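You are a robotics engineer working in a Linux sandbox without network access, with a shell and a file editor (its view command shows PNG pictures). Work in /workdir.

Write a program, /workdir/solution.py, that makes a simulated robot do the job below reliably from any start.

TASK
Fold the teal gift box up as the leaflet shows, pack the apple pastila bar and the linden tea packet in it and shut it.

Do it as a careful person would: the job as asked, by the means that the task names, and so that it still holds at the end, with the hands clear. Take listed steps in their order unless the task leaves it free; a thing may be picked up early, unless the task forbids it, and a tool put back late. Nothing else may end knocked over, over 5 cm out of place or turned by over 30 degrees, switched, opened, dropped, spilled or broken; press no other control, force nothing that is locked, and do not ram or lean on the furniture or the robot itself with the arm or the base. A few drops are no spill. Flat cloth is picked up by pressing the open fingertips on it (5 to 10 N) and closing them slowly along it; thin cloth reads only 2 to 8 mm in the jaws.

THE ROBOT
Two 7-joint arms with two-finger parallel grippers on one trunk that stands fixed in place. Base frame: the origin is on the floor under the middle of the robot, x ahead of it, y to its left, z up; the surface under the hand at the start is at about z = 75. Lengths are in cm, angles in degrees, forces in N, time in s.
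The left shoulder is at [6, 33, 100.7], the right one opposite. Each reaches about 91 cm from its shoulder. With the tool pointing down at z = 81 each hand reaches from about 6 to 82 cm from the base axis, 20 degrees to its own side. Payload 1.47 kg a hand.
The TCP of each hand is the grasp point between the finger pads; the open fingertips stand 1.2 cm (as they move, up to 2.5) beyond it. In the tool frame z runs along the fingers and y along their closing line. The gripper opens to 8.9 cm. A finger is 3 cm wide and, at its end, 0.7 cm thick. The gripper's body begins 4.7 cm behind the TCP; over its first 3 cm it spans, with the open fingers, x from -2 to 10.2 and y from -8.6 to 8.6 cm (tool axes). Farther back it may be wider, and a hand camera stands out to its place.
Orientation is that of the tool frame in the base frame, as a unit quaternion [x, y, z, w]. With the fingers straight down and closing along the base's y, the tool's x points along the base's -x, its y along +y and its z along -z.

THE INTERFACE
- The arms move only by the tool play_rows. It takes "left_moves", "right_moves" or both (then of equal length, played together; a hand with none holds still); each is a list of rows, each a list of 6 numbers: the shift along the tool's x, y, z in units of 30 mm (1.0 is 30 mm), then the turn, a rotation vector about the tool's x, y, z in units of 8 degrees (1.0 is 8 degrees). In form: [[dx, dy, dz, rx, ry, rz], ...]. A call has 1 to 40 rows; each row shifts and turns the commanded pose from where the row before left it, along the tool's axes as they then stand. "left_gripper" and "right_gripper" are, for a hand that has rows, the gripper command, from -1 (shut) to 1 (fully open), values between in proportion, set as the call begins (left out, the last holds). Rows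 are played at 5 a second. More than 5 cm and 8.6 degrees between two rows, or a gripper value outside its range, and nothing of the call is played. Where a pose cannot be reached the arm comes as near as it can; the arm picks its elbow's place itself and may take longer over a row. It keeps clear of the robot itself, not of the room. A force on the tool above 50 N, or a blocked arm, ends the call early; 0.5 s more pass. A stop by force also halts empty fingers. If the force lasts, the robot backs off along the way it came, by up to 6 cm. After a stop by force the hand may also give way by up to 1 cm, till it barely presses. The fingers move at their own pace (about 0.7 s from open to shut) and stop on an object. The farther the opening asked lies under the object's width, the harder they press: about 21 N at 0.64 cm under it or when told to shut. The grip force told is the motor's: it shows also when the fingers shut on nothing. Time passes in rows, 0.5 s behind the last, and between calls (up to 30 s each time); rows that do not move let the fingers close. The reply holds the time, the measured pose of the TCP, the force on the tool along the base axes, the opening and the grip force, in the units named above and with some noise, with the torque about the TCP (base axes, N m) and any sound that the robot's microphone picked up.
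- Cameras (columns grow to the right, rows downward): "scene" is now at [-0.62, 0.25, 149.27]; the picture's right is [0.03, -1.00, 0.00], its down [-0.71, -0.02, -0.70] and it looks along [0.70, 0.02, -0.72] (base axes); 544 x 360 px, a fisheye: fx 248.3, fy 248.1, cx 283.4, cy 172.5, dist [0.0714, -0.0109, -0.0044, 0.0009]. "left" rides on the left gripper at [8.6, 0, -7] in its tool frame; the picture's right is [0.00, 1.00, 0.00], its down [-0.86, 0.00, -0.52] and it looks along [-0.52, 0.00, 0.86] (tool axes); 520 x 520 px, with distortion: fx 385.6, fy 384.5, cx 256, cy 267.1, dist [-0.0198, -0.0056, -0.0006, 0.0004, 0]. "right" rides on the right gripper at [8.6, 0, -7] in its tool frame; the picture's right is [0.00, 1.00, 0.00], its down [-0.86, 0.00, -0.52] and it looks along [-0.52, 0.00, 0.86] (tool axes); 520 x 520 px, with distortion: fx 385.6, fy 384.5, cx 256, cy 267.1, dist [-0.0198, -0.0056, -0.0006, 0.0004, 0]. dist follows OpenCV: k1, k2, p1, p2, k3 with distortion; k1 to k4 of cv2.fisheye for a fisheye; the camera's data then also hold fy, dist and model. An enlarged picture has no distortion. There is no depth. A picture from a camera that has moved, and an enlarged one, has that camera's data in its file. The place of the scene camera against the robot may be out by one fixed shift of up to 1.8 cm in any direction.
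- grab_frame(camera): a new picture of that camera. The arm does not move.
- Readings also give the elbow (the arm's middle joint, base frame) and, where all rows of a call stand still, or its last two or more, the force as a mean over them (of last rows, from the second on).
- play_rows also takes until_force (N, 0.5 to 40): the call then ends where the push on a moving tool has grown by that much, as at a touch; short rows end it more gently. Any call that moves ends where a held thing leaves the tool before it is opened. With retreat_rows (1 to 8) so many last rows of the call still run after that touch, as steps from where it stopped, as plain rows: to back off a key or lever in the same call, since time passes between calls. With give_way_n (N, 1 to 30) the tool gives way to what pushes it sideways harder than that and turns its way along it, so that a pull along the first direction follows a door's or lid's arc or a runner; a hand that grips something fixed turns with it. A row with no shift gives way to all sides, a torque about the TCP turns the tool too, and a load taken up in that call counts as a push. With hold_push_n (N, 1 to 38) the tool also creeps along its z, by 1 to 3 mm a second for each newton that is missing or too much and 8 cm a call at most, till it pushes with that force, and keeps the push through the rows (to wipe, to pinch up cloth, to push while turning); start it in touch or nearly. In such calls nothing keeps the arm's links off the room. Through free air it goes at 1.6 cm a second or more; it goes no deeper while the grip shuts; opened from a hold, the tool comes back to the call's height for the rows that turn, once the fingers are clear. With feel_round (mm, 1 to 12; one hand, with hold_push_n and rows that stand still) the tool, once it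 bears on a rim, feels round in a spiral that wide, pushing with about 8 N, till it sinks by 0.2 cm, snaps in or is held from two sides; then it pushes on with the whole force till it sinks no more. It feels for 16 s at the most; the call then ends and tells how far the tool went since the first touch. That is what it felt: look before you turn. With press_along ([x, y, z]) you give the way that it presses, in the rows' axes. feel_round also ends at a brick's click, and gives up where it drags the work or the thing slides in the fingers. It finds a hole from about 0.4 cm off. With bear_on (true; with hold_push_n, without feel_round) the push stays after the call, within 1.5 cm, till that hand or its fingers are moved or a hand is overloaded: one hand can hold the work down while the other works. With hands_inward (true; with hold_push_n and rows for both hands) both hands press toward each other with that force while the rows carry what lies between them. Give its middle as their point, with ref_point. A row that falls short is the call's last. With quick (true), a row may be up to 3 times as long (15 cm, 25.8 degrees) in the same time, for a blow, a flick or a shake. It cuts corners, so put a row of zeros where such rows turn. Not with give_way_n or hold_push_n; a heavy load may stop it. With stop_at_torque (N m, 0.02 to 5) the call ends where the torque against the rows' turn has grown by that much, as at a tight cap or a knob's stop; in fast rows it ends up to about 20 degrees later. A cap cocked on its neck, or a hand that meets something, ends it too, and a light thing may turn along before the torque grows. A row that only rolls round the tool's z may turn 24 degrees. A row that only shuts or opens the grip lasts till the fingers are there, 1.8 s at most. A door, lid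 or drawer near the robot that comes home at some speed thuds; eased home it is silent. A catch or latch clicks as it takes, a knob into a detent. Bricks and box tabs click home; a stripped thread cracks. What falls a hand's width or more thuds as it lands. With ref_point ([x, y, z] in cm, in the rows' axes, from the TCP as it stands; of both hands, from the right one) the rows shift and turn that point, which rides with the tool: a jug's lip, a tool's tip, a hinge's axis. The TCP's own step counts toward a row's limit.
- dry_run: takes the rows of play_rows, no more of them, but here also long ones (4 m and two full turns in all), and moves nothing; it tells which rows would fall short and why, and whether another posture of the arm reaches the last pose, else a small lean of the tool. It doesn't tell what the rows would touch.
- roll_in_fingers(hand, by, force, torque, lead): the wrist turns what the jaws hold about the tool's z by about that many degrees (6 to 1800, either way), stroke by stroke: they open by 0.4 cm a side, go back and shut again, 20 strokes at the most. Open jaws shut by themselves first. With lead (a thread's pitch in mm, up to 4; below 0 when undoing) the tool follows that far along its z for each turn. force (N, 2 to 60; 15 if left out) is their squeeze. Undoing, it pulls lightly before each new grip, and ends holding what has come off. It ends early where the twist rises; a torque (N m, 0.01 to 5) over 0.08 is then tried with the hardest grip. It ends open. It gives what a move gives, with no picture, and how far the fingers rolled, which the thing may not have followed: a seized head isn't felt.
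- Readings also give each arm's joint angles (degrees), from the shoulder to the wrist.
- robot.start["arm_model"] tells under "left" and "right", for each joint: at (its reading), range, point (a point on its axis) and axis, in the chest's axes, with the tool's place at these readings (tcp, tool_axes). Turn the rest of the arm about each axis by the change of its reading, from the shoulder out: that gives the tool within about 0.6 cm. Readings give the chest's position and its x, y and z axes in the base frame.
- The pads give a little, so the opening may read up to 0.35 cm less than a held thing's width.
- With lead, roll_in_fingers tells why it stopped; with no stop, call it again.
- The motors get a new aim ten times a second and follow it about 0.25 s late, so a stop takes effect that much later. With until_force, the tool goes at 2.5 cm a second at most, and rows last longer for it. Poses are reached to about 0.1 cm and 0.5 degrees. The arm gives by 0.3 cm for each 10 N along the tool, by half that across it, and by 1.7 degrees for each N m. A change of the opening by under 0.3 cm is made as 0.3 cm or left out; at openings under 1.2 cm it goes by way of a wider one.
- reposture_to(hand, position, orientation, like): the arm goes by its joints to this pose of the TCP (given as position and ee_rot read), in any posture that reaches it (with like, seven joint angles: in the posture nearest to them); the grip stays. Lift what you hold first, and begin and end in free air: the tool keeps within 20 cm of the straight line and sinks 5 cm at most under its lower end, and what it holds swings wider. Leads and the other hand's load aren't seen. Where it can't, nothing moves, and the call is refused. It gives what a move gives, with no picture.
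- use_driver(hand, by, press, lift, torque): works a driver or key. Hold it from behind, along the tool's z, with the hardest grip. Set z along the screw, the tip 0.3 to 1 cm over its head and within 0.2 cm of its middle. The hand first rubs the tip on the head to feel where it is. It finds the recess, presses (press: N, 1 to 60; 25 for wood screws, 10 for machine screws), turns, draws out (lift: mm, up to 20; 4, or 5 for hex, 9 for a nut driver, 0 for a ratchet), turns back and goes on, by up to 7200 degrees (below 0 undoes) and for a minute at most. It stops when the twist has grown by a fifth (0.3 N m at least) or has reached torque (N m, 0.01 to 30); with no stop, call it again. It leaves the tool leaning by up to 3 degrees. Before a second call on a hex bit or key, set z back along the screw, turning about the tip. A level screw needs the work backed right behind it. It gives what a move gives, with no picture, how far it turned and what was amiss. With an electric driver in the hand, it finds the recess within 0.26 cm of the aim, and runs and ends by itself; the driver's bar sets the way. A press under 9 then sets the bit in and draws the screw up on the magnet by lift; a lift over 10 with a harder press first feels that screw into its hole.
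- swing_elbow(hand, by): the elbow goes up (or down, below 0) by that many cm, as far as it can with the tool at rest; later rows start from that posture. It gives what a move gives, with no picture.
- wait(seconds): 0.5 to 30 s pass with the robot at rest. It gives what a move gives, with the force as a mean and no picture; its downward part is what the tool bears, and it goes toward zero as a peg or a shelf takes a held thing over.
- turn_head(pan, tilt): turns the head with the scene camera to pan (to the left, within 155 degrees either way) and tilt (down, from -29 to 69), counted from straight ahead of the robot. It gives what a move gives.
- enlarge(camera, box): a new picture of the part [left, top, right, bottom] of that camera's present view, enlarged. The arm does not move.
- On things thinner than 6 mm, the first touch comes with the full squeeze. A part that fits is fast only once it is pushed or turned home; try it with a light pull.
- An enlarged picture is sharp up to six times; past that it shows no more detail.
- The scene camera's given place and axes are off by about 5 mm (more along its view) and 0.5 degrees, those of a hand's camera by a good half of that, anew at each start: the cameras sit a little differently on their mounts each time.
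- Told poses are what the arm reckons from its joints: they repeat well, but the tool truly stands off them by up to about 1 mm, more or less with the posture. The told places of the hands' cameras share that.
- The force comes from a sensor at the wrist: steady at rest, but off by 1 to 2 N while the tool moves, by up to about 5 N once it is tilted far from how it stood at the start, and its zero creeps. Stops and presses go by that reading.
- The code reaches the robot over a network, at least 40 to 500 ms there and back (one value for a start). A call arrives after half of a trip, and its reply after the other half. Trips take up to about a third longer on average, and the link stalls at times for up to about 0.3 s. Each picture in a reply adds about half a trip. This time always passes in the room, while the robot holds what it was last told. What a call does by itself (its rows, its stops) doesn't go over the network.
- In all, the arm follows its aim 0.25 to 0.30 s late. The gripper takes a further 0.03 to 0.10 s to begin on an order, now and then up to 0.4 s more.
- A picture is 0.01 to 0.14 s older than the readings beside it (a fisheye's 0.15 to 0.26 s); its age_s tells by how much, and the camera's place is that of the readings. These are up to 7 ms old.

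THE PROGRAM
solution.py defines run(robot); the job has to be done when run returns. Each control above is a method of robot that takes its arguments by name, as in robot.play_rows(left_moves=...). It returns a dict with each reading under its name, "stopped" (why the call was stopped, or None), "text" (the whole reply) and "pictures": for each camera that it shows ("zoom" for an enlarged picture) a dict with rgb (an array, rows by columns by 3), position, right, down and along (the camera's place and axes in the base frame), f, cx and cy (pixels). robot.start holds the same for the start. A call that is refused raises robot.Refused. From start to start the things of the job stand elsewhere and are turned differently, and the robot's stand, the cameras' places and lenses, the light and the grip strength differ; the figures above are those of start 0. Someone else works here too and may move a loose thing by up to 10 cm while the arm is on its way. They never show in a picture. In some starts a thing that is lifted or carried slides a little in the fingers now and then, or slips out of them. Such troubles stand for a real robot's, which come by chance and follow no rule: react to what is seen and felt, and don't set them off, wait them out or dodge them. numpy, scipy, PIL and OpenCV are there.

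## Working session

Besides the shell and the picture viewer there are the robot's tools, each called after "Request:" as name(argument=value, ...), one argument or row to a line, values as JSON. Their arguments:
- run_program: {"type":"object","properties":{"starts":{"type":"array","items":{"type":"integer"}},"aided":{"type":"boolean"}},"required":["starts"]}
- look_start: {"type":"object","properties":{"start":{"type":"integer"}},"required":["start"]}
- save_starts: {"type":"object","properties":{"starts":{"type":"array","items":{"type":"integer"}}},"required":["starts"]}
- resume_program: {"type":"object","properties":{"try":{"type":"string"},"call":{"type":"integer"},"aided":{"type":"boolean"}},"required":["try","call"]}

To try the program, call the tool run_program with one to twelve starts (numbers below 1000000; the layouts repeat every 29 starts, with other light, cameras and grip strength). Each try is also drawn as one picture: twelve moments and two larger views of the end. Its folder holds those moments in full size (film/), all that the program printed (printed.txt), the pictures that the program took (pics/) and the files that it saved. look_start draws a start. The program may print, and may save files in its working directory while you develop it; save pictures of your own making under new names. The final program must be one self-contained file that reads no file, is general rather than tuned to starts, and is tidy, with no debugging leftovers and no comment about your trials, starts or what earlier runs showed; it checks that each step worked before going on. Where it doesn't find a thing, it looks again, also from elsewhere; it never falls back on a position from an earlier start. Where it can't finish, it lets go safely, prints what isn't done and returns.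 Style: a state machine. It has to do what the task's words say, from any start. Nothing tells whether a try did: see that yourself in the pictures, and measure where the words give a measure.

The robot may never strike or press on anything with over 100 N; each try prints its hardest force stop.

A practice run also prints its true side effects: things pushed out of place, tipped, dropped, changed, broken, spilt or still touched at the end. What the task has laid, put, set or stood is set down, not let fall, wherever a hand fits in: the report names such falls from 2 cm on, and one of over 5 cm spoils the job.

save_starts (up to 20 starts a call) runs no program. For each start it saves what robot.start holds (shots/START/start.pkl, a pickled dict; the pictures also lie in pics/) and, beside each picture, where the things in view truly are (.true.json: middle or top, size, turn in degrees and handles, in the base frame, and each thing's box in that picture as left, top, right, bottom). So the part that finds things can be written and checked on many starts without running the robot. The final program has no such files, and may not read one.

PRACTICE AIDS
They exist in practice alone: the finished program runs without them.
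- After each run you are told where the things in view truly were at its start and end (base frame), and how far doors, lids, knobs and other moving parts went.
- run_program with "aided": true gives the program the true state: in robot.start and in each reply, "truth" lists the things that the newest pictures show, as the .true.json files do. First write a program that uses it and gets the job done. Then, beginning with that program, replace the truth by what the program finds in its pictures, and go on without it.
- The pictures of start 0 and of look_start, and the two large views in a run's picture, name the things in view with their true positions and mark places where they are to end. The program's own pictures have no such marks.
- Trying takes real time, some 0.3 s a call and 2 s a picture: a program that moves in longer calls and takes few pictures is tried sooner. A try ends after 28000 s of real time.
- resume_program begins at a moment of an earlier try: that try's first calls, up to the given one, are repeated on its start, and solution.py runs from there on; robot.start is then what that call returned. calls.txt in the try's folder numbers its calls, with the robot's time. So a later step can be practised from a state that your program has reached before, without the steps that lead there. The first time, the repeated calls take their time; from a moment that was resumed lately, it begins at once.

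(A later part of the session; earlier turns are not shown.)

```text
truly, at the start (base frame, cm): teal gift box middle [49.0, -1.4, 75.1], turned -69.0 degrees; apple pastila bar middle [53.2, 32.0, 75.9], turned -88.0 degrees; teal gift box inside top [49.4, -1.3, 75.3], turned -69.0 degrees; linden tea packet middle [51.8, -35.9, 75.9], turned 99.0 degrees; teal gift box left wall top middle [43.3, 13.0, 75.1], turned to 0.0 degrees (shut 90.0, open 0.0); teal gift box left outer wall middle [44.6, 9.8, 75.1], turned to -0.0 degrees (shut 90.0, open 0.0); teal gift box left inner wall middle [42.1, 16.2, 75.1], turned to 0.0 degrees (shut 90.0, open 0.0); teal gift box left back ear middle [52.9, 11.8, 75.1], turned to 0.0 degrees (shut 90.0, open 0.0); teal gift box left front ear middle [37.2, 5.7, 75.1], turned to -0.0 degrees (shut 90.0, open 0.0); teal gift box left lid wing middle [61.1, 14.1, 75.1], turned to 0.0 degrees (shut 90.0, open 0.0); teal gift box back wall middle [57.0, 1.7, 75.1], turned to -0.0 degrees (shut 90.0, open 0.0); teal gift box front wall middle [41.1, -4.5, 75.1], turned to 0.0 degrees (shut 90.0, open 0.0); teal gift box lid middle [64.8, 4.8, 75.1], turned to -0.0 degrees (shut 90.0, open 0.0); teal gift box right front ear middle [45.1, -14.6, 75.1], turned to -0.0 degrees (shut 90.0, open 0.0); teal gift box right wall top middle [54.7, -15.8, 75.1], turned to 0.0 degrees (shut 90.0, open 0.0); teal gift box right inner wall middle [55.9, -19.0, 75.1], turned to 0.0 degrees (shut 90.0, open 0.0)
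truly, at the end (base frame, cm): teal gift box middle [55.3, 1.5, 75.1], turned 92.0 degrees; apple pastila bar middle [63.0, 31.9, 75.9], turned -88.0 degrees; teal gift box inside top [54.9, 1.5, 75.3], turned 92.0 degrees; linden tea packet middle [61.0, -39.0, 75.9], turned 99.0 degrees; scrap tray middle [48.5, 64.5, 76.4], turned -90.0 degrees; teal gift box right lid wing middle [44.9, 11.2, 85.3], turned to 0.2 degrees (shut 90.0, open 0.0); teal gift box right inner wall middle [54.7, 20.4, 75.3], turned to 1.2 degrees (shut 90.0, open 0.0); teal gift box left lid wing middle [45.5, -8.8, 85.3], turned to 0.1 degrees (shut 90.0, open 0.0)
truly, parts that move: teal gift box left wall top turns from 90 (shut) to 0 (open) degrees: 0 at the start, 0 to 71.9 on the way, 40 at the end; teal gift box left outer wall turns from 90 (shut) to 0 (open) degrees: -0 at the start, -0 to 90.4 on the way, 51.9 at the end; teal gift box left inner wall turns from 90 (shut) to 0 (open) degrees: 0 at the start, 0 to 119.4 on the way, 71.6 at the end; teal gift box left back ear turns from 90 (shut) to 0 (open) degrees: 0 at the start, -13.4 to 157.4 on the way, 86.6 at the end; teal gift box left front ear turns from 90 (shut) to 0 (open) degrees: -0 at the start, -34.2 to 157.2 on the way, 89.5 at the end; teal gift box left lid wing turns from 90 (shut) to 0 (open) degrees: 0 at the start, 0 to 0.1 on the way, 0.1 at the end; teal gift box back wall turns from 90 (shut) to 0 (open) degrees: -0 at the start, -0.2 to 141.4 on the way, 78.5 at the end; teal gift box front wall turns from 90 (shut) to 0 (open) degrees: 0 at the start, 0 to 150 on the way, 88.7 at the end
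['raise_back_end', 'squeezed1', 'lid_stay']

#0 survey F0 B0 L0: <6 a0.96 e-0.16,0.79,-0.1> 
#15 make_room F0 B0 L0: 
#42 raise_front F0 B0 L0: <64 a0.87 moved1.2> 
#73 crease_front F90 B0 L0: <81 a0.92 Rfe-8/-16> 
#81 raise_back F82 B0 L0: <90 a0.89 tilt4.8/5> Trouble in raising the back wall: INJ raise_back_end.
[110 right hand out on: row 1] 
#111 recover F87 B34 L2: 
#116 raise_back F87 B34 L1: 
#131 crease_back F88 B32 L1: [140 stop: left tool] <142 a0.82 Rbe-8/-1> 
#142 fold_ears F87 B79 L-27: 
#174 fold_ears F89 B73 L-28: 
#196 lock_sides F89 B72 L-28: w0.91 Trouble in rolling the side walls over into their slots: the side wall's tabs did not click in.
[246 left hand out of: row 1] 
#250 recover F89 B72 L-28: <251 a0.92 moved2.8> 
#255 lock_sides F86 B76 L-28: <258 a0.95 Lt55/41> <261 a0.89 Lt55/41 e0.19,-0.30,0.0> w0.91 Trouble in rolling the side walls over into their slots: the side wall's tabs did not click in.

#307 recover F86 B76 L-28: <308 a0.80 moved2.4> 
#312 lock_sides F85 B78 L-28: <314 a0.80 Lt56/42> <317 a0.82 Lt56/42> <322 a0.66 Lt56/41> <325 a0.66 Lt56/41> <328 a0.59 Lt56/41> w0.91 Trouble in rolling the side walls over into their slots: the side wall's tabs did not click in.
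[376 right hand out on: row 1] 
#376 recover F87 B78 L-28: <377 a0.72 moved2.7> 
#381 lock_sides F84 B87 L-28: <384 a0.73 Lt54/40> <387 a0.79 Lt54/40> w0.91 Trouble in rolling the side walls over into their slots: the side wall's tabs did not click in.
[434 right hand out on: row 1] 
#434 recover F84 B87 L-28: <435 a0.78 moved3.0> 
#439 lock_sides F91 B81 L-28: <441 a0.78 Lt54/40> <444 a0.83 Lt54/40> <449 a0.70 Lt54/40> <452 a0.69 Lt54/40> <455 a0.62 Lt54/40 e0.19,-0.28,-0.0> w0.91 Trouble in rolling the side walls over into their slots: the side wall's tabs did not click in.
[502 right hand out on: row 1] 
#502 recover F91 B81 L-28: <503 a0.77 moved2.8> 
#507 lock_sides F85 B87 L-28: w0.91 Trouble in rolling the side walls over into their slots: the side wall's tabs did not click in.
[560 right hand out on: row 1] Not done: rolling the side walls over into their slots, packing the tea and the bar, creasing the lid's wings, shutting the lid, pressing the lid home.
real 4780s

start 36: the program ran to its end; ended at 1103 s after 501 calls; force stops 0; side effects: none; picture: runs/111_start36/film.png
truly, at the start (base frame, cm): teal gift box middle [56.1, -5.5, 75.1], turned -53.0 degrees; apple pastila bar middle [56.4, 34.9, 75.9], turned -159.0 degrees; teal gift box inside top [56.4, -5.3, 75.3], turned -53.0 degrees; linden tea packet middle [59.4, -29.3, 75.9], turned -152.0 degrees; teal gift box front wall middle [49.3, -10.7, 75.1], turned to 0.0 degrees (shut 90.0, open 0.0); teal gift box left inner wall middle [44.7, 9.5, 75.1], turned to 0.0 degrees (shut 90.0, open 0.0); teal gift box right front ear middle [56.0, -19.3, 75.1], turned to -0.0 degrees (shut 90.0, open 0.0); teal gift box left front ear middle [42.8, -2.0, 75.1], turned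 to -0.0 degrees (shut 90.0, open 0.0); teal gift box left wall top middle [46.7, 6.8, 75.1], turned to 0.0 degrees (shut 90.0, open 0.0); teal gift box left outer wall middle [48.8, 4.0, 75.1], turned to -0.0 degrees (shut 90.0, open 0.0); teal gift box right outer wall middle [63.4, -15.1, 75.1], turned to -0.0 degrees (shut 90.0, open 0.0); teal gift box left back ear middle [56.2, 8.2, 75.1], turned to 0.0 degrees (shut 90.0, open 0.0); teal gift box right wall top middle [65.5, -17.9, 75.1], turned to 0.0 degrees (shut 90.0, open 0.0); teal gift box right inner wall middle [67.6, -20.6, 75.1], turned to 0.0 degrees (shut 90.0, open 0.0); teal gift box back wall middle [62.9, -0.4, 75.1], turned to -0.0 degrees (shut 90.0, open 0.0); teal gift box right back ear middle [69.4, -9.1, 75.1], turned to 0.0 degrees (shut 90.0, open 0.0)
truly, at the end (base frame, cm): teal gift box middle [54.7, -0.4, 75.1], turned 74.0 degrees; apple pastila bar middle [54.5, -0.1, 78.0], turned -106.0 degrees; teal gift box inside top [54.4, -0.3, 75.3], turned 74.0 degrees; linden tea packet middle [54.2, -0.3, 76.2], turned 165.0 degrees; teal gift box right lid wing middle [56.1, 6.6, 84.9], turned to 103.0 degrees (shut 90.0, open 0.0); teal gift box right wall top middle [57.1, 7.7, 81.4], turned to 93.1 degrees (shut 90.0, open 0.0); teal gift box right outer wall middle [57.2, 8.1, 78.3], turned to 89.6 degrees (shut 90.0, open 0.0); teal gift box right back ear middle [54.3, 8.6, 78.1], turned to 89.5 degrees (shut 90.0, open 0.0); teal gift box right inner wall middle [57.0, 7.4, 78.3], turned to 86.2 degrees (shut 90.0, open 0.0); teal gift box right front ear middle [60.0, 6.9, 78.2], turned to 89.5 degrees (shut 90.0, open 0.0); teal gift box tuck flap middle [57.4, -1.2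, 90.1], turned to 67.4 degrees (shut 90.0, open 0.0); teal gift box lid middle [52.2, 0.3, 86.0], turned to 29.2 degrees (shut 90.0, open 0.0); teal gift box back wall middle [49.6, 1.1, 78.3], turned to 91.0 degrees (shut 90.0, open 0.0); teal gift box front wall middle [59.9, -2.0, 78.3], turned to 89.5 degrees (shut 90.0, open 0.0); teal gift box left lid wing middle [52.1, -7.1, 84.9], turned to 102.9 degrees (shut 90.0, open 0.0); teal gift box left wall top middle [52.4, -8.6, 81.5], turned to 88.8 degrees (shut 90.0, open 0.0)
truly, parts that move: teal gift box front wall turns from 90 (shut) to 0 (open) degrees: 0 at the start, 0 to 150.9 on the way, 89.5 at the end; teal gift box left inner wall turns from 90 (shut) to 0 (open) degrees: 0 at the start, 0 to 110.7 on the way, 90.6 at the end; teal gift box right front ear turns from 90 (shut) to 0 (open) degrees: -0 at the start, -38.2 to 157.7 on the way, 89.5 at the end; teal gift box left front ear turns from 90 (shut) to 0 (open) degrees: -0 at the start, -38.2 to 150.5 on the way, 89.5 at the end; teal gift box left wall top turns from 90 (shut) to 0 (open) degrees: 0 at the start, -0.1 to 99.8 on the way, 88.8 at the end; teal gift box left outer wall turns from 90 (shut) to 0 (open) degrees: -0 at the start, -0.3 to 90.5 on the way, 89.6 at the end; teal gift box right outer wall turns from 90 (shut) to 0 (open) degrees: -0 at the start, -0 to 90.4 on the way, 89.6 at the end; teal gift box left back ear turns from 90 (shut) to 0 (open) degrees: 0 at the start, -16.6 to 153.2 on the way, 89.5 at the end
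73 left hand out of: row 1 (row 1: joint 6 at its end (1 is at the shoulder); short by 1.0 cm and 0.0 degrees)] The left hand is not clear: the left hand fell short of its aim.
[474 left hand out of: row 1] [476 left hand out of: row 1 (row 1: joint 6 at its end (1 is at the shoulder); short by 1.5 cm and 0.0 degrees)] The left hand is not clear: the left hand fell short of its aim.
[477 left hand out of: row 1] 
#477 recover F89 B89 L34: <478 a0.84 lid34/29> 
#478 open_lid F89 B89 L34: [479 left hand out of: row 1 (row 1: joint 6 at its end (1 is at the shoulder); short by 2.5 cm and 3.0 degrees)] Trouble in shutting the lid: the left hand fell short of its aim.
[481 left hand out of: row 1 (row 1: joint 6 at its end (1 is at the shoulder); short by 1.1 cm and 0.0 degrees)] The left hand is not clear: the left hand fell short of its aim.
[482 left hand out of: row 1] [484 left hand out of: row 1 (row 1: joint 6 at its end (1 is at the shoulder); short by 1.0 cm and 1.0 degrees)] The left hand is not clear: the left hand fell short of its aim.
[485 left hand out of: row 1] 
#485 recover F89 B89 L34: <486 a0.83 lid34/29> 
#486 open_lid F89 B89 L34: [487 left hand out of: row 1 (row 1: joint 6 at its end (1 is at the shoulder); short by 2.0 cm and 2.0 degrees)] Trouble in shutting the lid: the left hand fell short of its aim.
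[489 left hand out of: row 1 (row 1: joint 6 at its end (1 is at the shoulder); short by 1.1 cm and 1.0 degrees)] The left hand is not clear: the left hand fell short of its aim.
[490 left hand out of: row 1] [492 left hand out of: row 1 (row 1: joint 6 at its end (1 is at the shoulder); short by 1.1 cm and 1.0 degrees)] The left hand is not clear: the left hand fell short of its aim.
[493 left hand out of: row 1] 
#493 recover F89 B89 L34: <494 a0.81 lid34/29> 
#494 open_lid F89 B89 L34: [495 left hand out of: row 1 (row 1: joint 6 at its end (1 is at the shoulder); short by 1.2 cm and 1.0 degrees)] Trouble in shutting the lid: the left hand fell short of its aim.
[497 left hand out of: row 1 (row 1: joint 6 at its end (1 is at the shoulder); short by 1.1 cm and 0.0 degrees)] The left hand is not clear: the left hand fell short of its aim.
[498 left hand out of: row 1] [500 left hand out of: row 1 (row 1: joint 6 at its end (1 is at the shoulder); short by 1.1 cm and 0.0 degrees)] The left hand is not clear: the left hand fell short of its aim.
[501 left hand out of: row 1] Not done: shutting the lid, pressing the lid home.
real 4643s

start 44: the program ran to its end; ended at 851 s after 441 calls; force stops 0; side effects: none; picture: runs/111_start44/film.png
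truly, at the start (base frame, cm): teal gift box middle [59.2, 17.2, 75.1], turned -115.0 degrees; apple pastila bar middle [60.2, 45.5, 75.9], turned -80.0 degrees; teal gift box inside top [59.5, 17.1, 75.3], turned -115.0 degrees; linden tea packet middle [60.5, -21.2, 75.9], turned -54.0 degrees; teal gift box front wall middle [51.5, 20.9, 75.1], turned to 0.0 degrees (shut 90.0, open 0.0); teal gift box right inner wall middle [51.1, 0.2, 75.1], turned to 0.0 degrees (shut 90.0, open 0.0); teal gift box right front ear middle [46.9, 11.0, 75.1], turned to -0.0 degrees (shut 90.0, open 0.0); teal gift box right wall top middle [52.6, 3.2, 75.1], turned to 0.0 degrees (shut 90.0, open 0.0); teal gift box left front ear middle [56.2, 30.7, 75.1], turned to -0.0 degrees (shut 90.0, open 0.0); teal gift box right outer wall middle [54.0, 6.4, 75.1], turned to -0.0 degrees (shut 90.0, open 0.0); teal gift box right back ear middle [62.1, 3.8, 75.1], turned to 0.0 degrees (shut 90.0, open 0.0); teal gift box left outer wall middle [64.3, 28.1, 75.1], turned to -0.0 degrees (shut 90.0, open 0.0); teal gift box left wall top middle [65.8, 31.2, 75.1], turned to 0.0 degrees (shut 90.0, open 0.0); teal gift box left inner wall middle [67.3, 34.3, 75.1], turned to 0.0 degrees (shut 90.0, open 0.0); teal gift box back wall middle [66.9, 13.6, 75.1], turned to -0.0 degrees (shut 90.0, open 0.0)
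truly, at the end (base frame, cm): teal gift box middle [57.7, 6.5, 75.1], turned 81.0 degrees; apple pastila bar middle [58.3, 6.2, 78.0], turned 82.0 degrees; teal gift box inside top [57.3, 6.5, 75.3], turned 81.0 degrees; linden tea packet middle [57.7, 6.2, 76.2], turned -7.0 degrees; teal gift box right lid wing middle [58.1, 13.7, 84.7], turned to 102.8 degrees (shut 90.0, open 0.0); teal gift box right wall top middle [59.0, 14.9, 81.5], turned to 89.1 degrees (shut 90.0, open 0.0); teal gift box right outer wall middle [59.0, 15.2, 78.3], turned to 89.6 degrees (shut 90.0, open 0.0); teal gift box right inner wall middle [58.9, 14.5, 78.4], turned to 90.2 degrees (shut 90.0, open 0.0); teal gift box right back ear middle [56.0, 15.4, 78.2], turned to 89.5 degrees (shut 90.0, open 0.0); teal gift box right front ear middle [62.0, 14.4, 78.2], turned to 89.5 degrees (shut 90.0, open 0.0); teal gift box tuck flap middle [60.5, 6.0, 90.0], turned to 65.7 degrees (shut 90.0, open 0.0); teal gift box lid middle [55.1, 6.9, 85.9], turned to 31.4 degrees (shut 90.0, open 0.0); teal gift box back wall middle [52.3, 7.3, 78.3], turned to 90.2 degrees (shut 90.0, open 0.0); teal gift box front wall middle [63.0, 5.6, 78.3], turned to 89.5 degrees (shut 90.0, open 0.0); teal gift box left lid wing middle [55.9, -0.5, 84.7], turned to 102.8 degrees (shut 90.0, open 0.0); teal gift box left wall top middle [56.3, -1.9, 81.4], turned to 93.1 degrees (shut 90.0, open 0.0)
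truly, parts that move: teal gift box front wall turns from 90 (shut) to 0 (open) degrees: 0 at the start, 0 to 149.6 on the way, 89.5 at the end; teal gift box right inner wall turns from 90 (shut) to 0 (open) degrees: 0 at the start, 0 to 110.5 on the way, 90.2 at the end; teal gift box right front ear turns from 90 (shut) to 0 (open) degrees: -0 at the start, -32 to 158.6 on the way, 89.5 at the end; teal gift box right wall top turns from 90 (shut) to 0 (open) degrees: 0 at the start, 0 to 98.8 on the way, 89.1 at the end; teal gift box left front ear turns from 90 (shut) to 0 (open) degrees: -0 at the start, -14.8 to 156.3 on the way, 89.5 at the end; teal gift box right outer wall turns from 90 (shut) to 0 (open) degrees: -0 at the start, -0 to 90.5 on the way, 89.6 at the end; teal gift box right back ear turns from 90 (shut) to 0 (open) degrees: 0 at the start, -17.8 to 155.5 on the way, 89.5 at the end; teal gift box left outer wall turns from 90 (shut) to 0 (open) degrees: -0 at the start, -0 to 90.4 on the way, 89.6 at the end
 short of its aim.
[413 left hand out of: row 1 (row 1: joint 6 at its end (1 is at the shoulder); short by 0.8 cm and 0.0 degrees)] The left hand is not clear: the left hand fell short of its aim.
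[414 left hand out of: row 1] [416 left hand out of: row 1 (row 1: joint 6 at its end (1 is at the shoulder); short by 1.2 cm and 0.0 degrees)] The left hand is not clear: the left hand fell short of its aim.
[417 left hand out of: row 1] 
#417 recover F89 B89 L35: 
#418 open_lid F89 B89 L35: [419 left hand out of: row 1 (row 1: joint 6 at its end (1 is at the shoulder); short by 2.9 cm and 3.0 degrees)] Trouble in shutting the lid: the left hand fell short of its aim.
[421 left hand out of: row 1 (row 1: joint 6 at its end (1 is at the shoulder); short by 1.2 cm and 0.0 degrees)] The left hand is not clear: the left hand fell short of its aim.
[422 left hand out of: row 1] [424 left hand out of: row 1 (row 1: joint 6 at its end (1 is at the shoulder); short by 1.0 cm and 1.0 degrees)] The left hand is not clear: the left hand fell short of its aim.
[425 left hand out of: row 1] 
#425 recover F89 B89 L35: <426 a0.88 lid35/31> 
#426 open_lid F89 B89 L35: [427 left hand out of: row 1 (row 1: joint 6 at its end (1 is at the shoulder); short by 1.2 cm and 2.0 degrees)] Trouble in shutting the lid: the left hand fell short of its aim.
[429 left hand out of: row 1 (row 1: joint 6 at its end (1 is at the shoulder); short by 1.0 cm and 1.0 degrees)] The left hand is not clear: the left hand fell short of its aim.
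[430 left hand out of: row 1] [432 left hand out of: row 1 (row 1: joint 6 at its end (1 is at the shoulder); short by 1.1 cm and 1.0 degrees)] The left hand is not clear: the left hand fell short of its aim.
[433 left hand out of: row 1] 
#433 recover F89 B89 L35: <434 a0.86 lid36/31> 
#434 open_lid F89 B89 L36: [435 left hand out of: row 1 (row 1: joint 6 at its end (1 is at the shoulder); short by 1.8 cm and 2.0 degrees)] Trouble in shutting the lid: the left hand fell short of its aim.
[437 left hand out of: row 1 (row 1: joint 6 at its end (1 is at the shoulder); short by 1.5 cm and 0.0 degrees)] The left hand is not clear: the left hand fell short of its aim.
[438 left hand out of: row 1] [440 left hand out of: row 1 (row 1: joint 6 at its end (1 is at the shoulder); short by 1.0 cm and 1.0 degrees)] The left hand is not clear: the left hand fell short of its aim.
[441 left hand out of: row 1] Not done: shutting the lid, pressing the lid home.
real 3266s

start 46: the program ran to its end; ended at 942 s after 417 calls; force stops 0; side effects: none; picture: runs/111_start46/film.png
truly, at the start (base frame, cm): teal gift box middle [52.0, -4.1, 75.1], turned 12.0 degrees; apple pastila bar middle [50.9, 31.6, 75.9], turned -148.0 degrees; teal gift box inside top [52.0, -3.7, 75.3], turned 12.0 degrees; linden tea packet middle [53.2, -26.8, 75.9], turned 124.0 degrees; teal gift box lid middle [48.6, 12.5, 75.1], turned to -0.0 degrees (shut 90.0, open 0.0); teal gift box left lid wing middle [38.8, 10.5, 75.1], turned to 0.0 degrees (shut 90.0, open 0.0); teal gift box tuck flap middle [47.0, 20.4, 75.1], turned to -0.0 degrees (shut 90.0, open 0.0); teal gift box back wall middle [50.3, 4.3, 75.1], turned to -0.0 degrees (shut 90.0, open 0.0);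 teal gift box left back ear middle [39.7, 2.0, 75.1], turned to 0.0 degrees (shut 90.0, open 0.0); teal gift box right lid wing middle [58.5, 14.5, 75.1], turned to 0.0 degrees (shut 90.0, open 0.0); teal gift box left front ear middle [43.1, -14.5, 75.1], turned to -0.0 degrees (shut 90.0, open 0.0); teal gift box right back ear middle [61.0, 6.3, 75.1], turned to 0.0 degrees (shut 90.0, open 0.0); teal gift box left outer wall middle [40.3, -6.5, 75.1], turned to -0.0 degrees (shut 90.0, open 0.0); teal gift box left wall top middle [36.9, -7.2, 75.1], turned to 0.0 degrees (shut 90.0, open 0.0); teal gift box left inner wall middle [33.5, -7.9, 75.1], turned to 0.0 degrees (shut 90.0, open 0.0); teal gift box front wall middle [53.7, -12.4, 75.1], turned to 0.0 degrees (shut 90.0, open 0.0)
truly, at the end (base frame, cm): teal gift box middle [51.9, -0.4, 75.1], turned 92.0 degrees; apple pastila bar middle [51.8, -0.5, 78.0], turned -87.0 degrees; teal gift box inside top [51.5, -0.4, 75.3], turned 92.0 degrees; linden tea packet middle [51.6, -0.6, 76.2], turned -177.0 degrees; scrap tray middle [48.5, 69.5, 76.4], turned -90.0 degrees
truly, parts that move: teal gift box lid turns from 90 (shut) to 0 (open) degrees: -0 at the start, -57.1 to 91.4 on the way, 91.4 at the end; teal gift box left lid wing turns from 90 (shut) to 0 (open) degrees: 0 at the start, 0 to 172 on the way, 103.3 at the end; teal gift box tuck flap turns from 90 (shut) to 0 (open) degrees: -0 at the start, -0 to 115.2 on the way, 88.2 at the end; teal gift box back wall turns from 90 (shut) to 0 (open) degrees: -0 at the start, -0.2 to 141.5 on the way, 91.2 at the end; teal gift box left back ear turns from 90 (shut) to 0 (open) degrees: 0 at the start, -13.7 to 154.7 on the way, 89.5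 at the end; teal gift box right lid wing turns from 90 (shut) to 0 (open) degrees: 0 at the start, -0.2 to 172 on the way, 103.3 at the end; teal gift box left front ear turns from 90 (shut) to 0 (open) degrees: -0 at the start, -27.8 to 157.6 on the way, 89.5 at the end; teal gift box right back ear turns from 90 (shut) to 0 (open) degrees: 0 at the start, -13.7 to 150.7 on the way, 89.5 at the end
['tipped', 'bent1', 'pinch_left']

#0 survey F0 B0 L0: <6 a0.96 e-1.11,1.03,-0.1> 
#15 make_room F0 B0 L0: 
#42 raise_front F0 B0 L0: 
#72 crease_front F89 B0 L0: <80 a0.89 Rfe-8/-13> 
#80 raise_back F82 B0 L0: <89 a0.92 tilt5.2/5> Trouble in raising the back wall: INJ tipped.

#97 recover F49 B0 L0: 
#102 raise_back F70 B-1 L1: <111 a0.90 tilt16.7/17> <113 a0.87 tilt4.7/5> 
#124 crease_back F75 B35 L1: [133 stop: left tool] <135 a0.82 Rbe-8/-1> 
#135 fold_ears F75 B78 L-28: <166 a0.89 Rfe89/94> 
#167 fold_ears F87 B73 L-28: 
#189 lock_sides F87 B72 L-28: w0.92 [218 heard click, click] 
#225 lock_sides F89 B89 L-28: Trouble in rolling the side walls over into their slots: INJ bent1.

#246 recover F89 B89 L-28: 
#251 lock_sides F90 B87 L-28: w0.92 [274 heard click, click] 
#283 pack F89 B89 L-28: slide 0.17 [-0.08  0.06  1.86] 0 yellow at [-0.1  0.5  0.3] true [-0.1  0.4  1.3] 0 True 
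#303 pack F89 B89 L-28: slide 0.43 [0.26 0.05 1.98] 0 [325 left hand out of: row 1] red at [-0.1  0.1  2.1] true [-0.   0.3  3.1] 0 True 
#326 crease_wings F89 B89 L-28: w0.81 w0.85 Trouble in creasing the lid's wings: INJ pinch_left.

#365 recover F89 B89 L-28: 
#366 open_lid F89 B89 L-28: 
#366 crease_wings F89 B89 L-28: w0.81 w0.81 
#385 shut_lid F89 B89 L21: ( d-0.1,-0.0,-1 lid69 T115 Rw103 Lw103  r[-1. -6.  2.]) ( d-0.0,-0.2,-0 lid65 T106 Rw103 Lw103  r[-1. -3.  7.]) [404 stop: left tool] ( d0.1,-0.4,-0 lid88 T91 Rw103 Lw103  r[ 1. -0.  1.]) [410 left hand out of: row 1] 
#411 press_lid F89 B89 L89: <417 a0.83 e-0.05,-0.31,0.5> The box is folded, packed and shut.
real 4019s

start 50: the program ran to its end; ended at 937 s after 477 calls; force stops 0; side effects: none; picture: runs/111_start50/film.png
truly, at the start (base frame, cm): teal gift box middle [43.7, -16.2, 75.1], turned -113.0 degrees; apple pastila bar middle [50.6, 25.5, 75.9], turned 107.0 degrees; teal gift box inside top [44.1, -16.3, 75.3], turned -113.0 degrees; linden tea packet middle [47.5, -40.9, 75.9], turned -151.0 degrees; teal gift box right wall top middle [37.6, -30.4, 75.1], turned to 0.0 degrees (shut 90.0, open 0.0); teal gift box right back ear middle [47.2, -29.5, 75.1], turned to 0.0 degrees (shut 90.0, open 0.0); teal gift box right inner wall middle [36.3, -33.5, 75.1], turned to 0.0 degrees (shut 90.0, open 0.0); teal gift box right outer wall middle [39.0, -27.2, 75.1], turned to -0.0 degrees (shut 90.0, open 0.0); teal gift box left inner wall middle [51.2, 1.2, 75.1], turned to 0.0 degrees (shut 90.0, open 0.0); teal gift box right lid wing middle [55.4, -32.1, 75.1], turned to 0.0 degrees (shut 90.0, open 0.0); teal gift box left wall top middle [49.9, -1.9,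 75.1], turned to 0.0 degrees (shut 90.0, open 0.0); teal gift box left front ear middle [40.3, -2.9, 75.1], turned to -0.0 degrees (shut 90.0, open 0.0); teal gift box right front ear middle [31.7, -22.8, 75.1], turned to -0.0 degrees (shut 90.0, open 0.0); teal gift box left outer wall middle [48.5, -5.1, 75.1], turned to -0.0 degrees (shut 90.0, open 0.0); teal gift box back wall middle [51.6, -19.5, 75.1], turned to -0.0 degrees (shut 90.0, open 0.0); teal gift box lid middle [59.3, -22.9, 75.1], turned to -0.0 degrees (shut 90.0, open 0.0)
truly, at the end (base frame, cm): teal gift box middle [50.2, -0.3, 75.1], turned 88.0 degrees; apple pastila bar middle [50.0, 0.1, 78.0], turned -90.0 degrees; teal gift box inside top [49.8, -0.2, 75.3], turned 88.0 degrees; linden tea packet middle [50.2, 0.0, 76.2], turned 179.0 degrees; scrap tray middle [48.5, 59.5, 76.4], turned -90.0 degrees
truly, parts that move: teal gift box right wall top turns from 90 (shut) to 0 (open) degrees: 0 at the start, 0 to 98.6 on the way, 88.6 at the end; teal gift box right back ear turns from 90 (shut) to 0 (open) degrees: 0 at the start, -16.5 to 160.3 on the way, 89.5 at the end; teal gift box right inner wall turns from 90 (shut) to 0 (open) degrees: 0 at the start, 0 to 109.3 on the way, 90.8 at the end; teal gift box right outer wall turns from 90 (shut) to 0 (open) degrees: -0 at the start, -0 to 90.4 on the way, 89.6 at the end; teal gift box left inner wall turns from 90 (shut) to 0 (open) degrees: 0 at the start, 0 to 109.5 on the way, 86.4 at the end; teal gift box right lid wing turns from 90 (shut) to 0 (open) degrees: 0 at the start, -0.1 to 172 on the way, 103.3 at the end; teal gift box left wall top turns from 90 (shut) to 0 (open) degrees: 0 at the start, 0 to 99.1 on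 the way, 93 at the end; teal gift box left front ear turns from 90 (shut) to 0 (open) degrees: -0 at the start, -36.2 to 157.4 on the way, 89.5 at the end
['crease_front_end', 'bent1', 'lid_side']

#0 survey F0 B0 L0: 
#15 make_room F0 B0 L0: 
#42 raise_front F0 B0 L0: <65 a0.95 moved1.2> 
#74 crease_front F90 B0 L0: <82 a0.92 Lfe-8/-18> Trouble in creasing the front wall: INJ crease_front_end.
[87 left hand out of: row 1] 
#88 recover F83 B0 L0: 
#93 raise_front F83 B0 L0: 
#108 crease_front F90 B0 L0: 
#116 raise_back F82 B0 L0: <125 a0.90 tilt5.4/6> 
#136 crease_back F88 B35 L2: [145 stop: left tool] 
#147 fold_ears F87 B79 L-28: 
#179 fold_ears F89 B73 L-29: 
#201 lock_sides F89 B72 L-29: w0.94 [236 heard click, click] 
#238 lock_sides F89 B89 L-29: Trouble in rolling the side walls over into their slots: INJ bent1.

#259 recover F92 B89 L-29: 
#264 lock_sides F91 B86 L-29: w0.94 [293 heard click, click] [296 right hand out on: row 1] 
#297 pack F89 B89 L-29: slide -0.15 [0.11 0.08 1.68] 0 [317 right hand out on: row 1] yellow at [-0.   0.3  0.3] true [-0.1 -0.1  1.3] 0 True 
#318 pack F89 B89 L-29: slide -0.31 [-0.03 -0.07  1.84] 1 [340 left hand out of: row 1] red at [-0.   0.3  2.1] true [-0.   0.1  3.1] 0 True 
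#341 crease_wings F89 B89 L-29: w0.82 w0.82 <376 a0.89 lid23/19> 
#376 shut_lid F89 B89 L23: ( d-0.2,-0.1,-1 lid66 T115 Rw103 Lw103  r[-1. -3.  2.]) Trouble in shutting the lid: INJ lid_side.

#400 recover F89 B89 L23: <401 a0.91 moved9.1> 
#401 open_lid F89 B89 L36: [414 left hand out of: row 1] 
#415 crease_wings F89 B89 L-21: w0.82 w0.82 
#444 shut_lid F91 B89 L21: ( d-0.3,-0.1,-0 lid70 T115 Rw103 Lw103  r[-0. -3.  2.]) ( d-0.2,-0.3,-0 lid68 T104 Rw103 Lw103  r[-0. -2.  7.]) [463 stop: left tool] ( d-0.2,-0.4,-0 lid92 T88 Rw103 Lw103  r[-1.  1.  1.]) [469 left hand out of: row 1] [470 right hand out on: row 1] 
#471 press_lid F91 B89 L95: The box is folded, packed and shut.
real 3847s

start 52: the program ran to its end; ended at 951 s after 468 calls; force stops 0; side effects: none; picture: runs/111_start52/film.png
truly, at the start (base frame, cm): teal gift box middle [52.3, 1.0, 75.1], turned -97.0 degrees; apple pastila bar middle [55.5, 40.1, 75.9], turned -44.0 degrees; teal gift box inside top [52.7, 1.0, 75.3], turned -97.0 degrees; linden tea packet middle [56.5, -27.3, 75.9], turned 150.0 degrees; teal gift box left front ear middle [45.3, 12.9, 75.1], turned to -0.0 degrees (shut 90.0, open 0.0); teal gift box left inner wall middle [54.7, 19.8, 75.1], turned to 0.0 degrees (shut 90.0, open 0.0); teal gift box left wall top middle [54.2, 16.4, 75.1], turned to 0.0 degrees (shut 90.0, open 0.0); teal gift box right front ear middle [42.6, -8.7, 75.1], turned to -0.0 degrees (shut 90.0, open 0.0); teal gift box left outer wall middle [53.8, 12.9, 75.1], turned to -0.0 degrees (shut 90.0, open 0.0); teal gift box right outer wall middle [50.8, -10.9, 75.1], turned to -0.0 degrees (shut 90.0, open 0.0); teal gift box front wall middle [43.8, 2.1, 75.1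], turned to 0.0 degrees (shut 90.0, open 0.0); teal gift box right wall top middle [50.3, -14.3, 75.1], turned to 0.0 degrees (shut 90.0, open 0.0); teal gift box right inner wall middle [49.9, -17.7, 75.1], turned to 0.0 degrees (shut 90.0, open 0.0); teal gift box left back ear middle [62.0, 10.7, 75.1], turned to 0.0 degrees (shut 90.0, open 0.0); teal gift box right back ear middle [59.2, -10.8, 75.1], turned to 0.0 degrees (shut 90.0, open 0.0); teal gift box back wall middle [60.8, -0.1, 75.1], turned to -0.0 degrees (shut 90.0, open 0.0)
truly, at the end (base frame, cm): teal gift box middle [50.8, -0.2, 75.1], turned 88.0 degrees; apple pastila bar middle [50.3, 0.1, 78.0], turned 88.0 degrees; teal gift box inside top [50.4, -0.2, 75.3], turned 88.0 degrees; linden tea packet middle [49.9, 0.1, 76.2], turned 178.0 degrees; scrap tray middle [53.5, 74.5, 76.4], turned -90.0 degrees
truly, parts that move: teal gift box left front ear turns from 90 (shut) to 0 (open) degrees: -0 at the start, -34.5 to 155.2 on the way, 89.5 at the end; teal gift box left inner wall turns from 90 (shut) to 0 (open) degrees: 0 at the start, 0 to 108.9 on the way, 86.3 at the end; teal gift box left wall top turns from 90 (shut) to 0 (open) degrees: 0 at the start, 0 to 98.8 on the way, 93 at the end; teal gift box right front ear turns from 90 (shut) to 0 (open) degrees: -0 at the start, -34.5 to 157.9 on the way, 89.5 at the end; teal gift box left outer wall turns from 90 (shut) to 0 (open) degrees: -0 at the start, -0 to 90.4 on the way, 89.6 at the end; teal gift box right outer wall turns from 90 (shut) to 0 (open) degrees: -0 at the start, -0 to 90.5 on the way, 89.6 at the end; teal gift box front wall turns from 90 (shut) to 0 (open) degrees: 0 at the start, 0 to 150 on the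 way, 89.2 at the end; teal gift box right wall top turns from 90 (shut) to 0 (open) degrees: 0 at the start, 0 to 98.3 on the way, 87.9 at the end
['fold_ears_carry', 'ears1', 'lid_side']

#0 survey F0 B0 L0: <6 a0.97 e0.65,-0.21,-0.4> 
#15 make_room F0 B0 L0: [43 left hand out of: row 1] 
#43 raise_front F0 B0 L0: <65 a0.83 moved1.3> 
#74 crease_front F90 B0 L0: <82 a0.93 Lfe-8/-17> 
#82 raise_back F82 B0 L0: <91 a0.91 tilt5.5/6> 
#102 crease_back F87 B35 L2: [111 stop: left tool] <113 a0.84 Lbe-8/-1> 
#113 fold_ears F86 B79 L-29: Trouble in folding the ears in: INJ carry.
[124 left hand out of: row 1] 
#125 recover F86 B78 L-29: 
#130 fold_ears F86 B73 L-29: 
#162 fold_ears F88 B73 L-29: Trouble in folding the ears in: INJ ears1.
[187 right hand out on: row 1] [192 left hand out of: row 1] 
#192 recover F88 B73 L-29: 
#197 fold_ears F88 B73 L-29: <199 a0.83 Rfe-16/88 Rbe-1/90> <203 a0.81 Rfe-16/88 Rbe-1/90> <218 a0.90 Rfe89/93> 
#219 lock_sides F88 B72 L-29: w0.92 [254 heard click, click] 
#256 lock_sides F89 B89 L-29: w0.92 [284 heard click, click] 
#288 pack F89 B89 L-29: slide -0.14 [-0.31  0.04  1.63] 0 yellow at [0.2 0.  0.3] true [0.2 0.5 1.4] 0 True 
#308 pack F89 B89 L-29: slide 0.18 [ 0.19 -0.02  1.91] 0 [330 left hand out of: row 1] red at [-0.  -0.   2.1] true [0.1 0.  3.2] 0 True 
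#331 crease_wings F89 B89 L-29: w0.81 w0.81 <366 a0.90 lid23/18> 
#366 shut_lid F89 B89 L23: ( d-0.0,-0.2,-0 lid68 T115 Rw103 Lw103  r[-1. -3.  3.]) [385 right hand out on: row 1] Trouble in shutting the lid: INJ lid_side.
[392 left hand out of: row 1] 
#392 recover F89 B89 L23: <393 a0.93 moved9.1> 
#393 open_lid F89 B89 L38: <406 a0.81 T63/67> 
#406 crease_wings F89 B89 L-24: w0.81 w0.81 
#435 shut_lid F91 B89 L21: ( d0.0,-0.3,-1 lid70 T115 Rw103 Lw103  r[ 0. -5.  3.]) ( d0.0,-0.4,-0 lid67 T106 Rw103 Lw103  r[-1. -4.  9.]) [454 stop: left tool] ( d0.0,-0.6,-1 lid92 T88 Rw103 Lw103  r[ 0. -0.  3.]) [460 left hand out of: row 1] [461 right hand out on: row 1] 
#462 press_lid F91 B89 L91: The box is folded, packed and shut.
real 3861s
```

```bash
cd /workdir; ls; wc -l src/*.py; ls runs | tail -20
```

```text
dev
pics
runs
shots
solution.py
src
start0
   88 src/a_base.py
   95 src/b_model.py
  243 src/c_vision.py
  205 src/d_arms.py
  164 src/e_eyes.py
  110 src/f_poses.py
  203 src/g_bench.py
  603 src/h_job.py
 1711 total
106_start25
106_start26
106_start27
106_start28
107_start20
108_start27
109_start27
110_start27
111_start29
111_start30
111_start31
111_start33
111_start34
111_start36
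111_start44
111_start46
111_start49
111_start50
111_start52
111_start56
```

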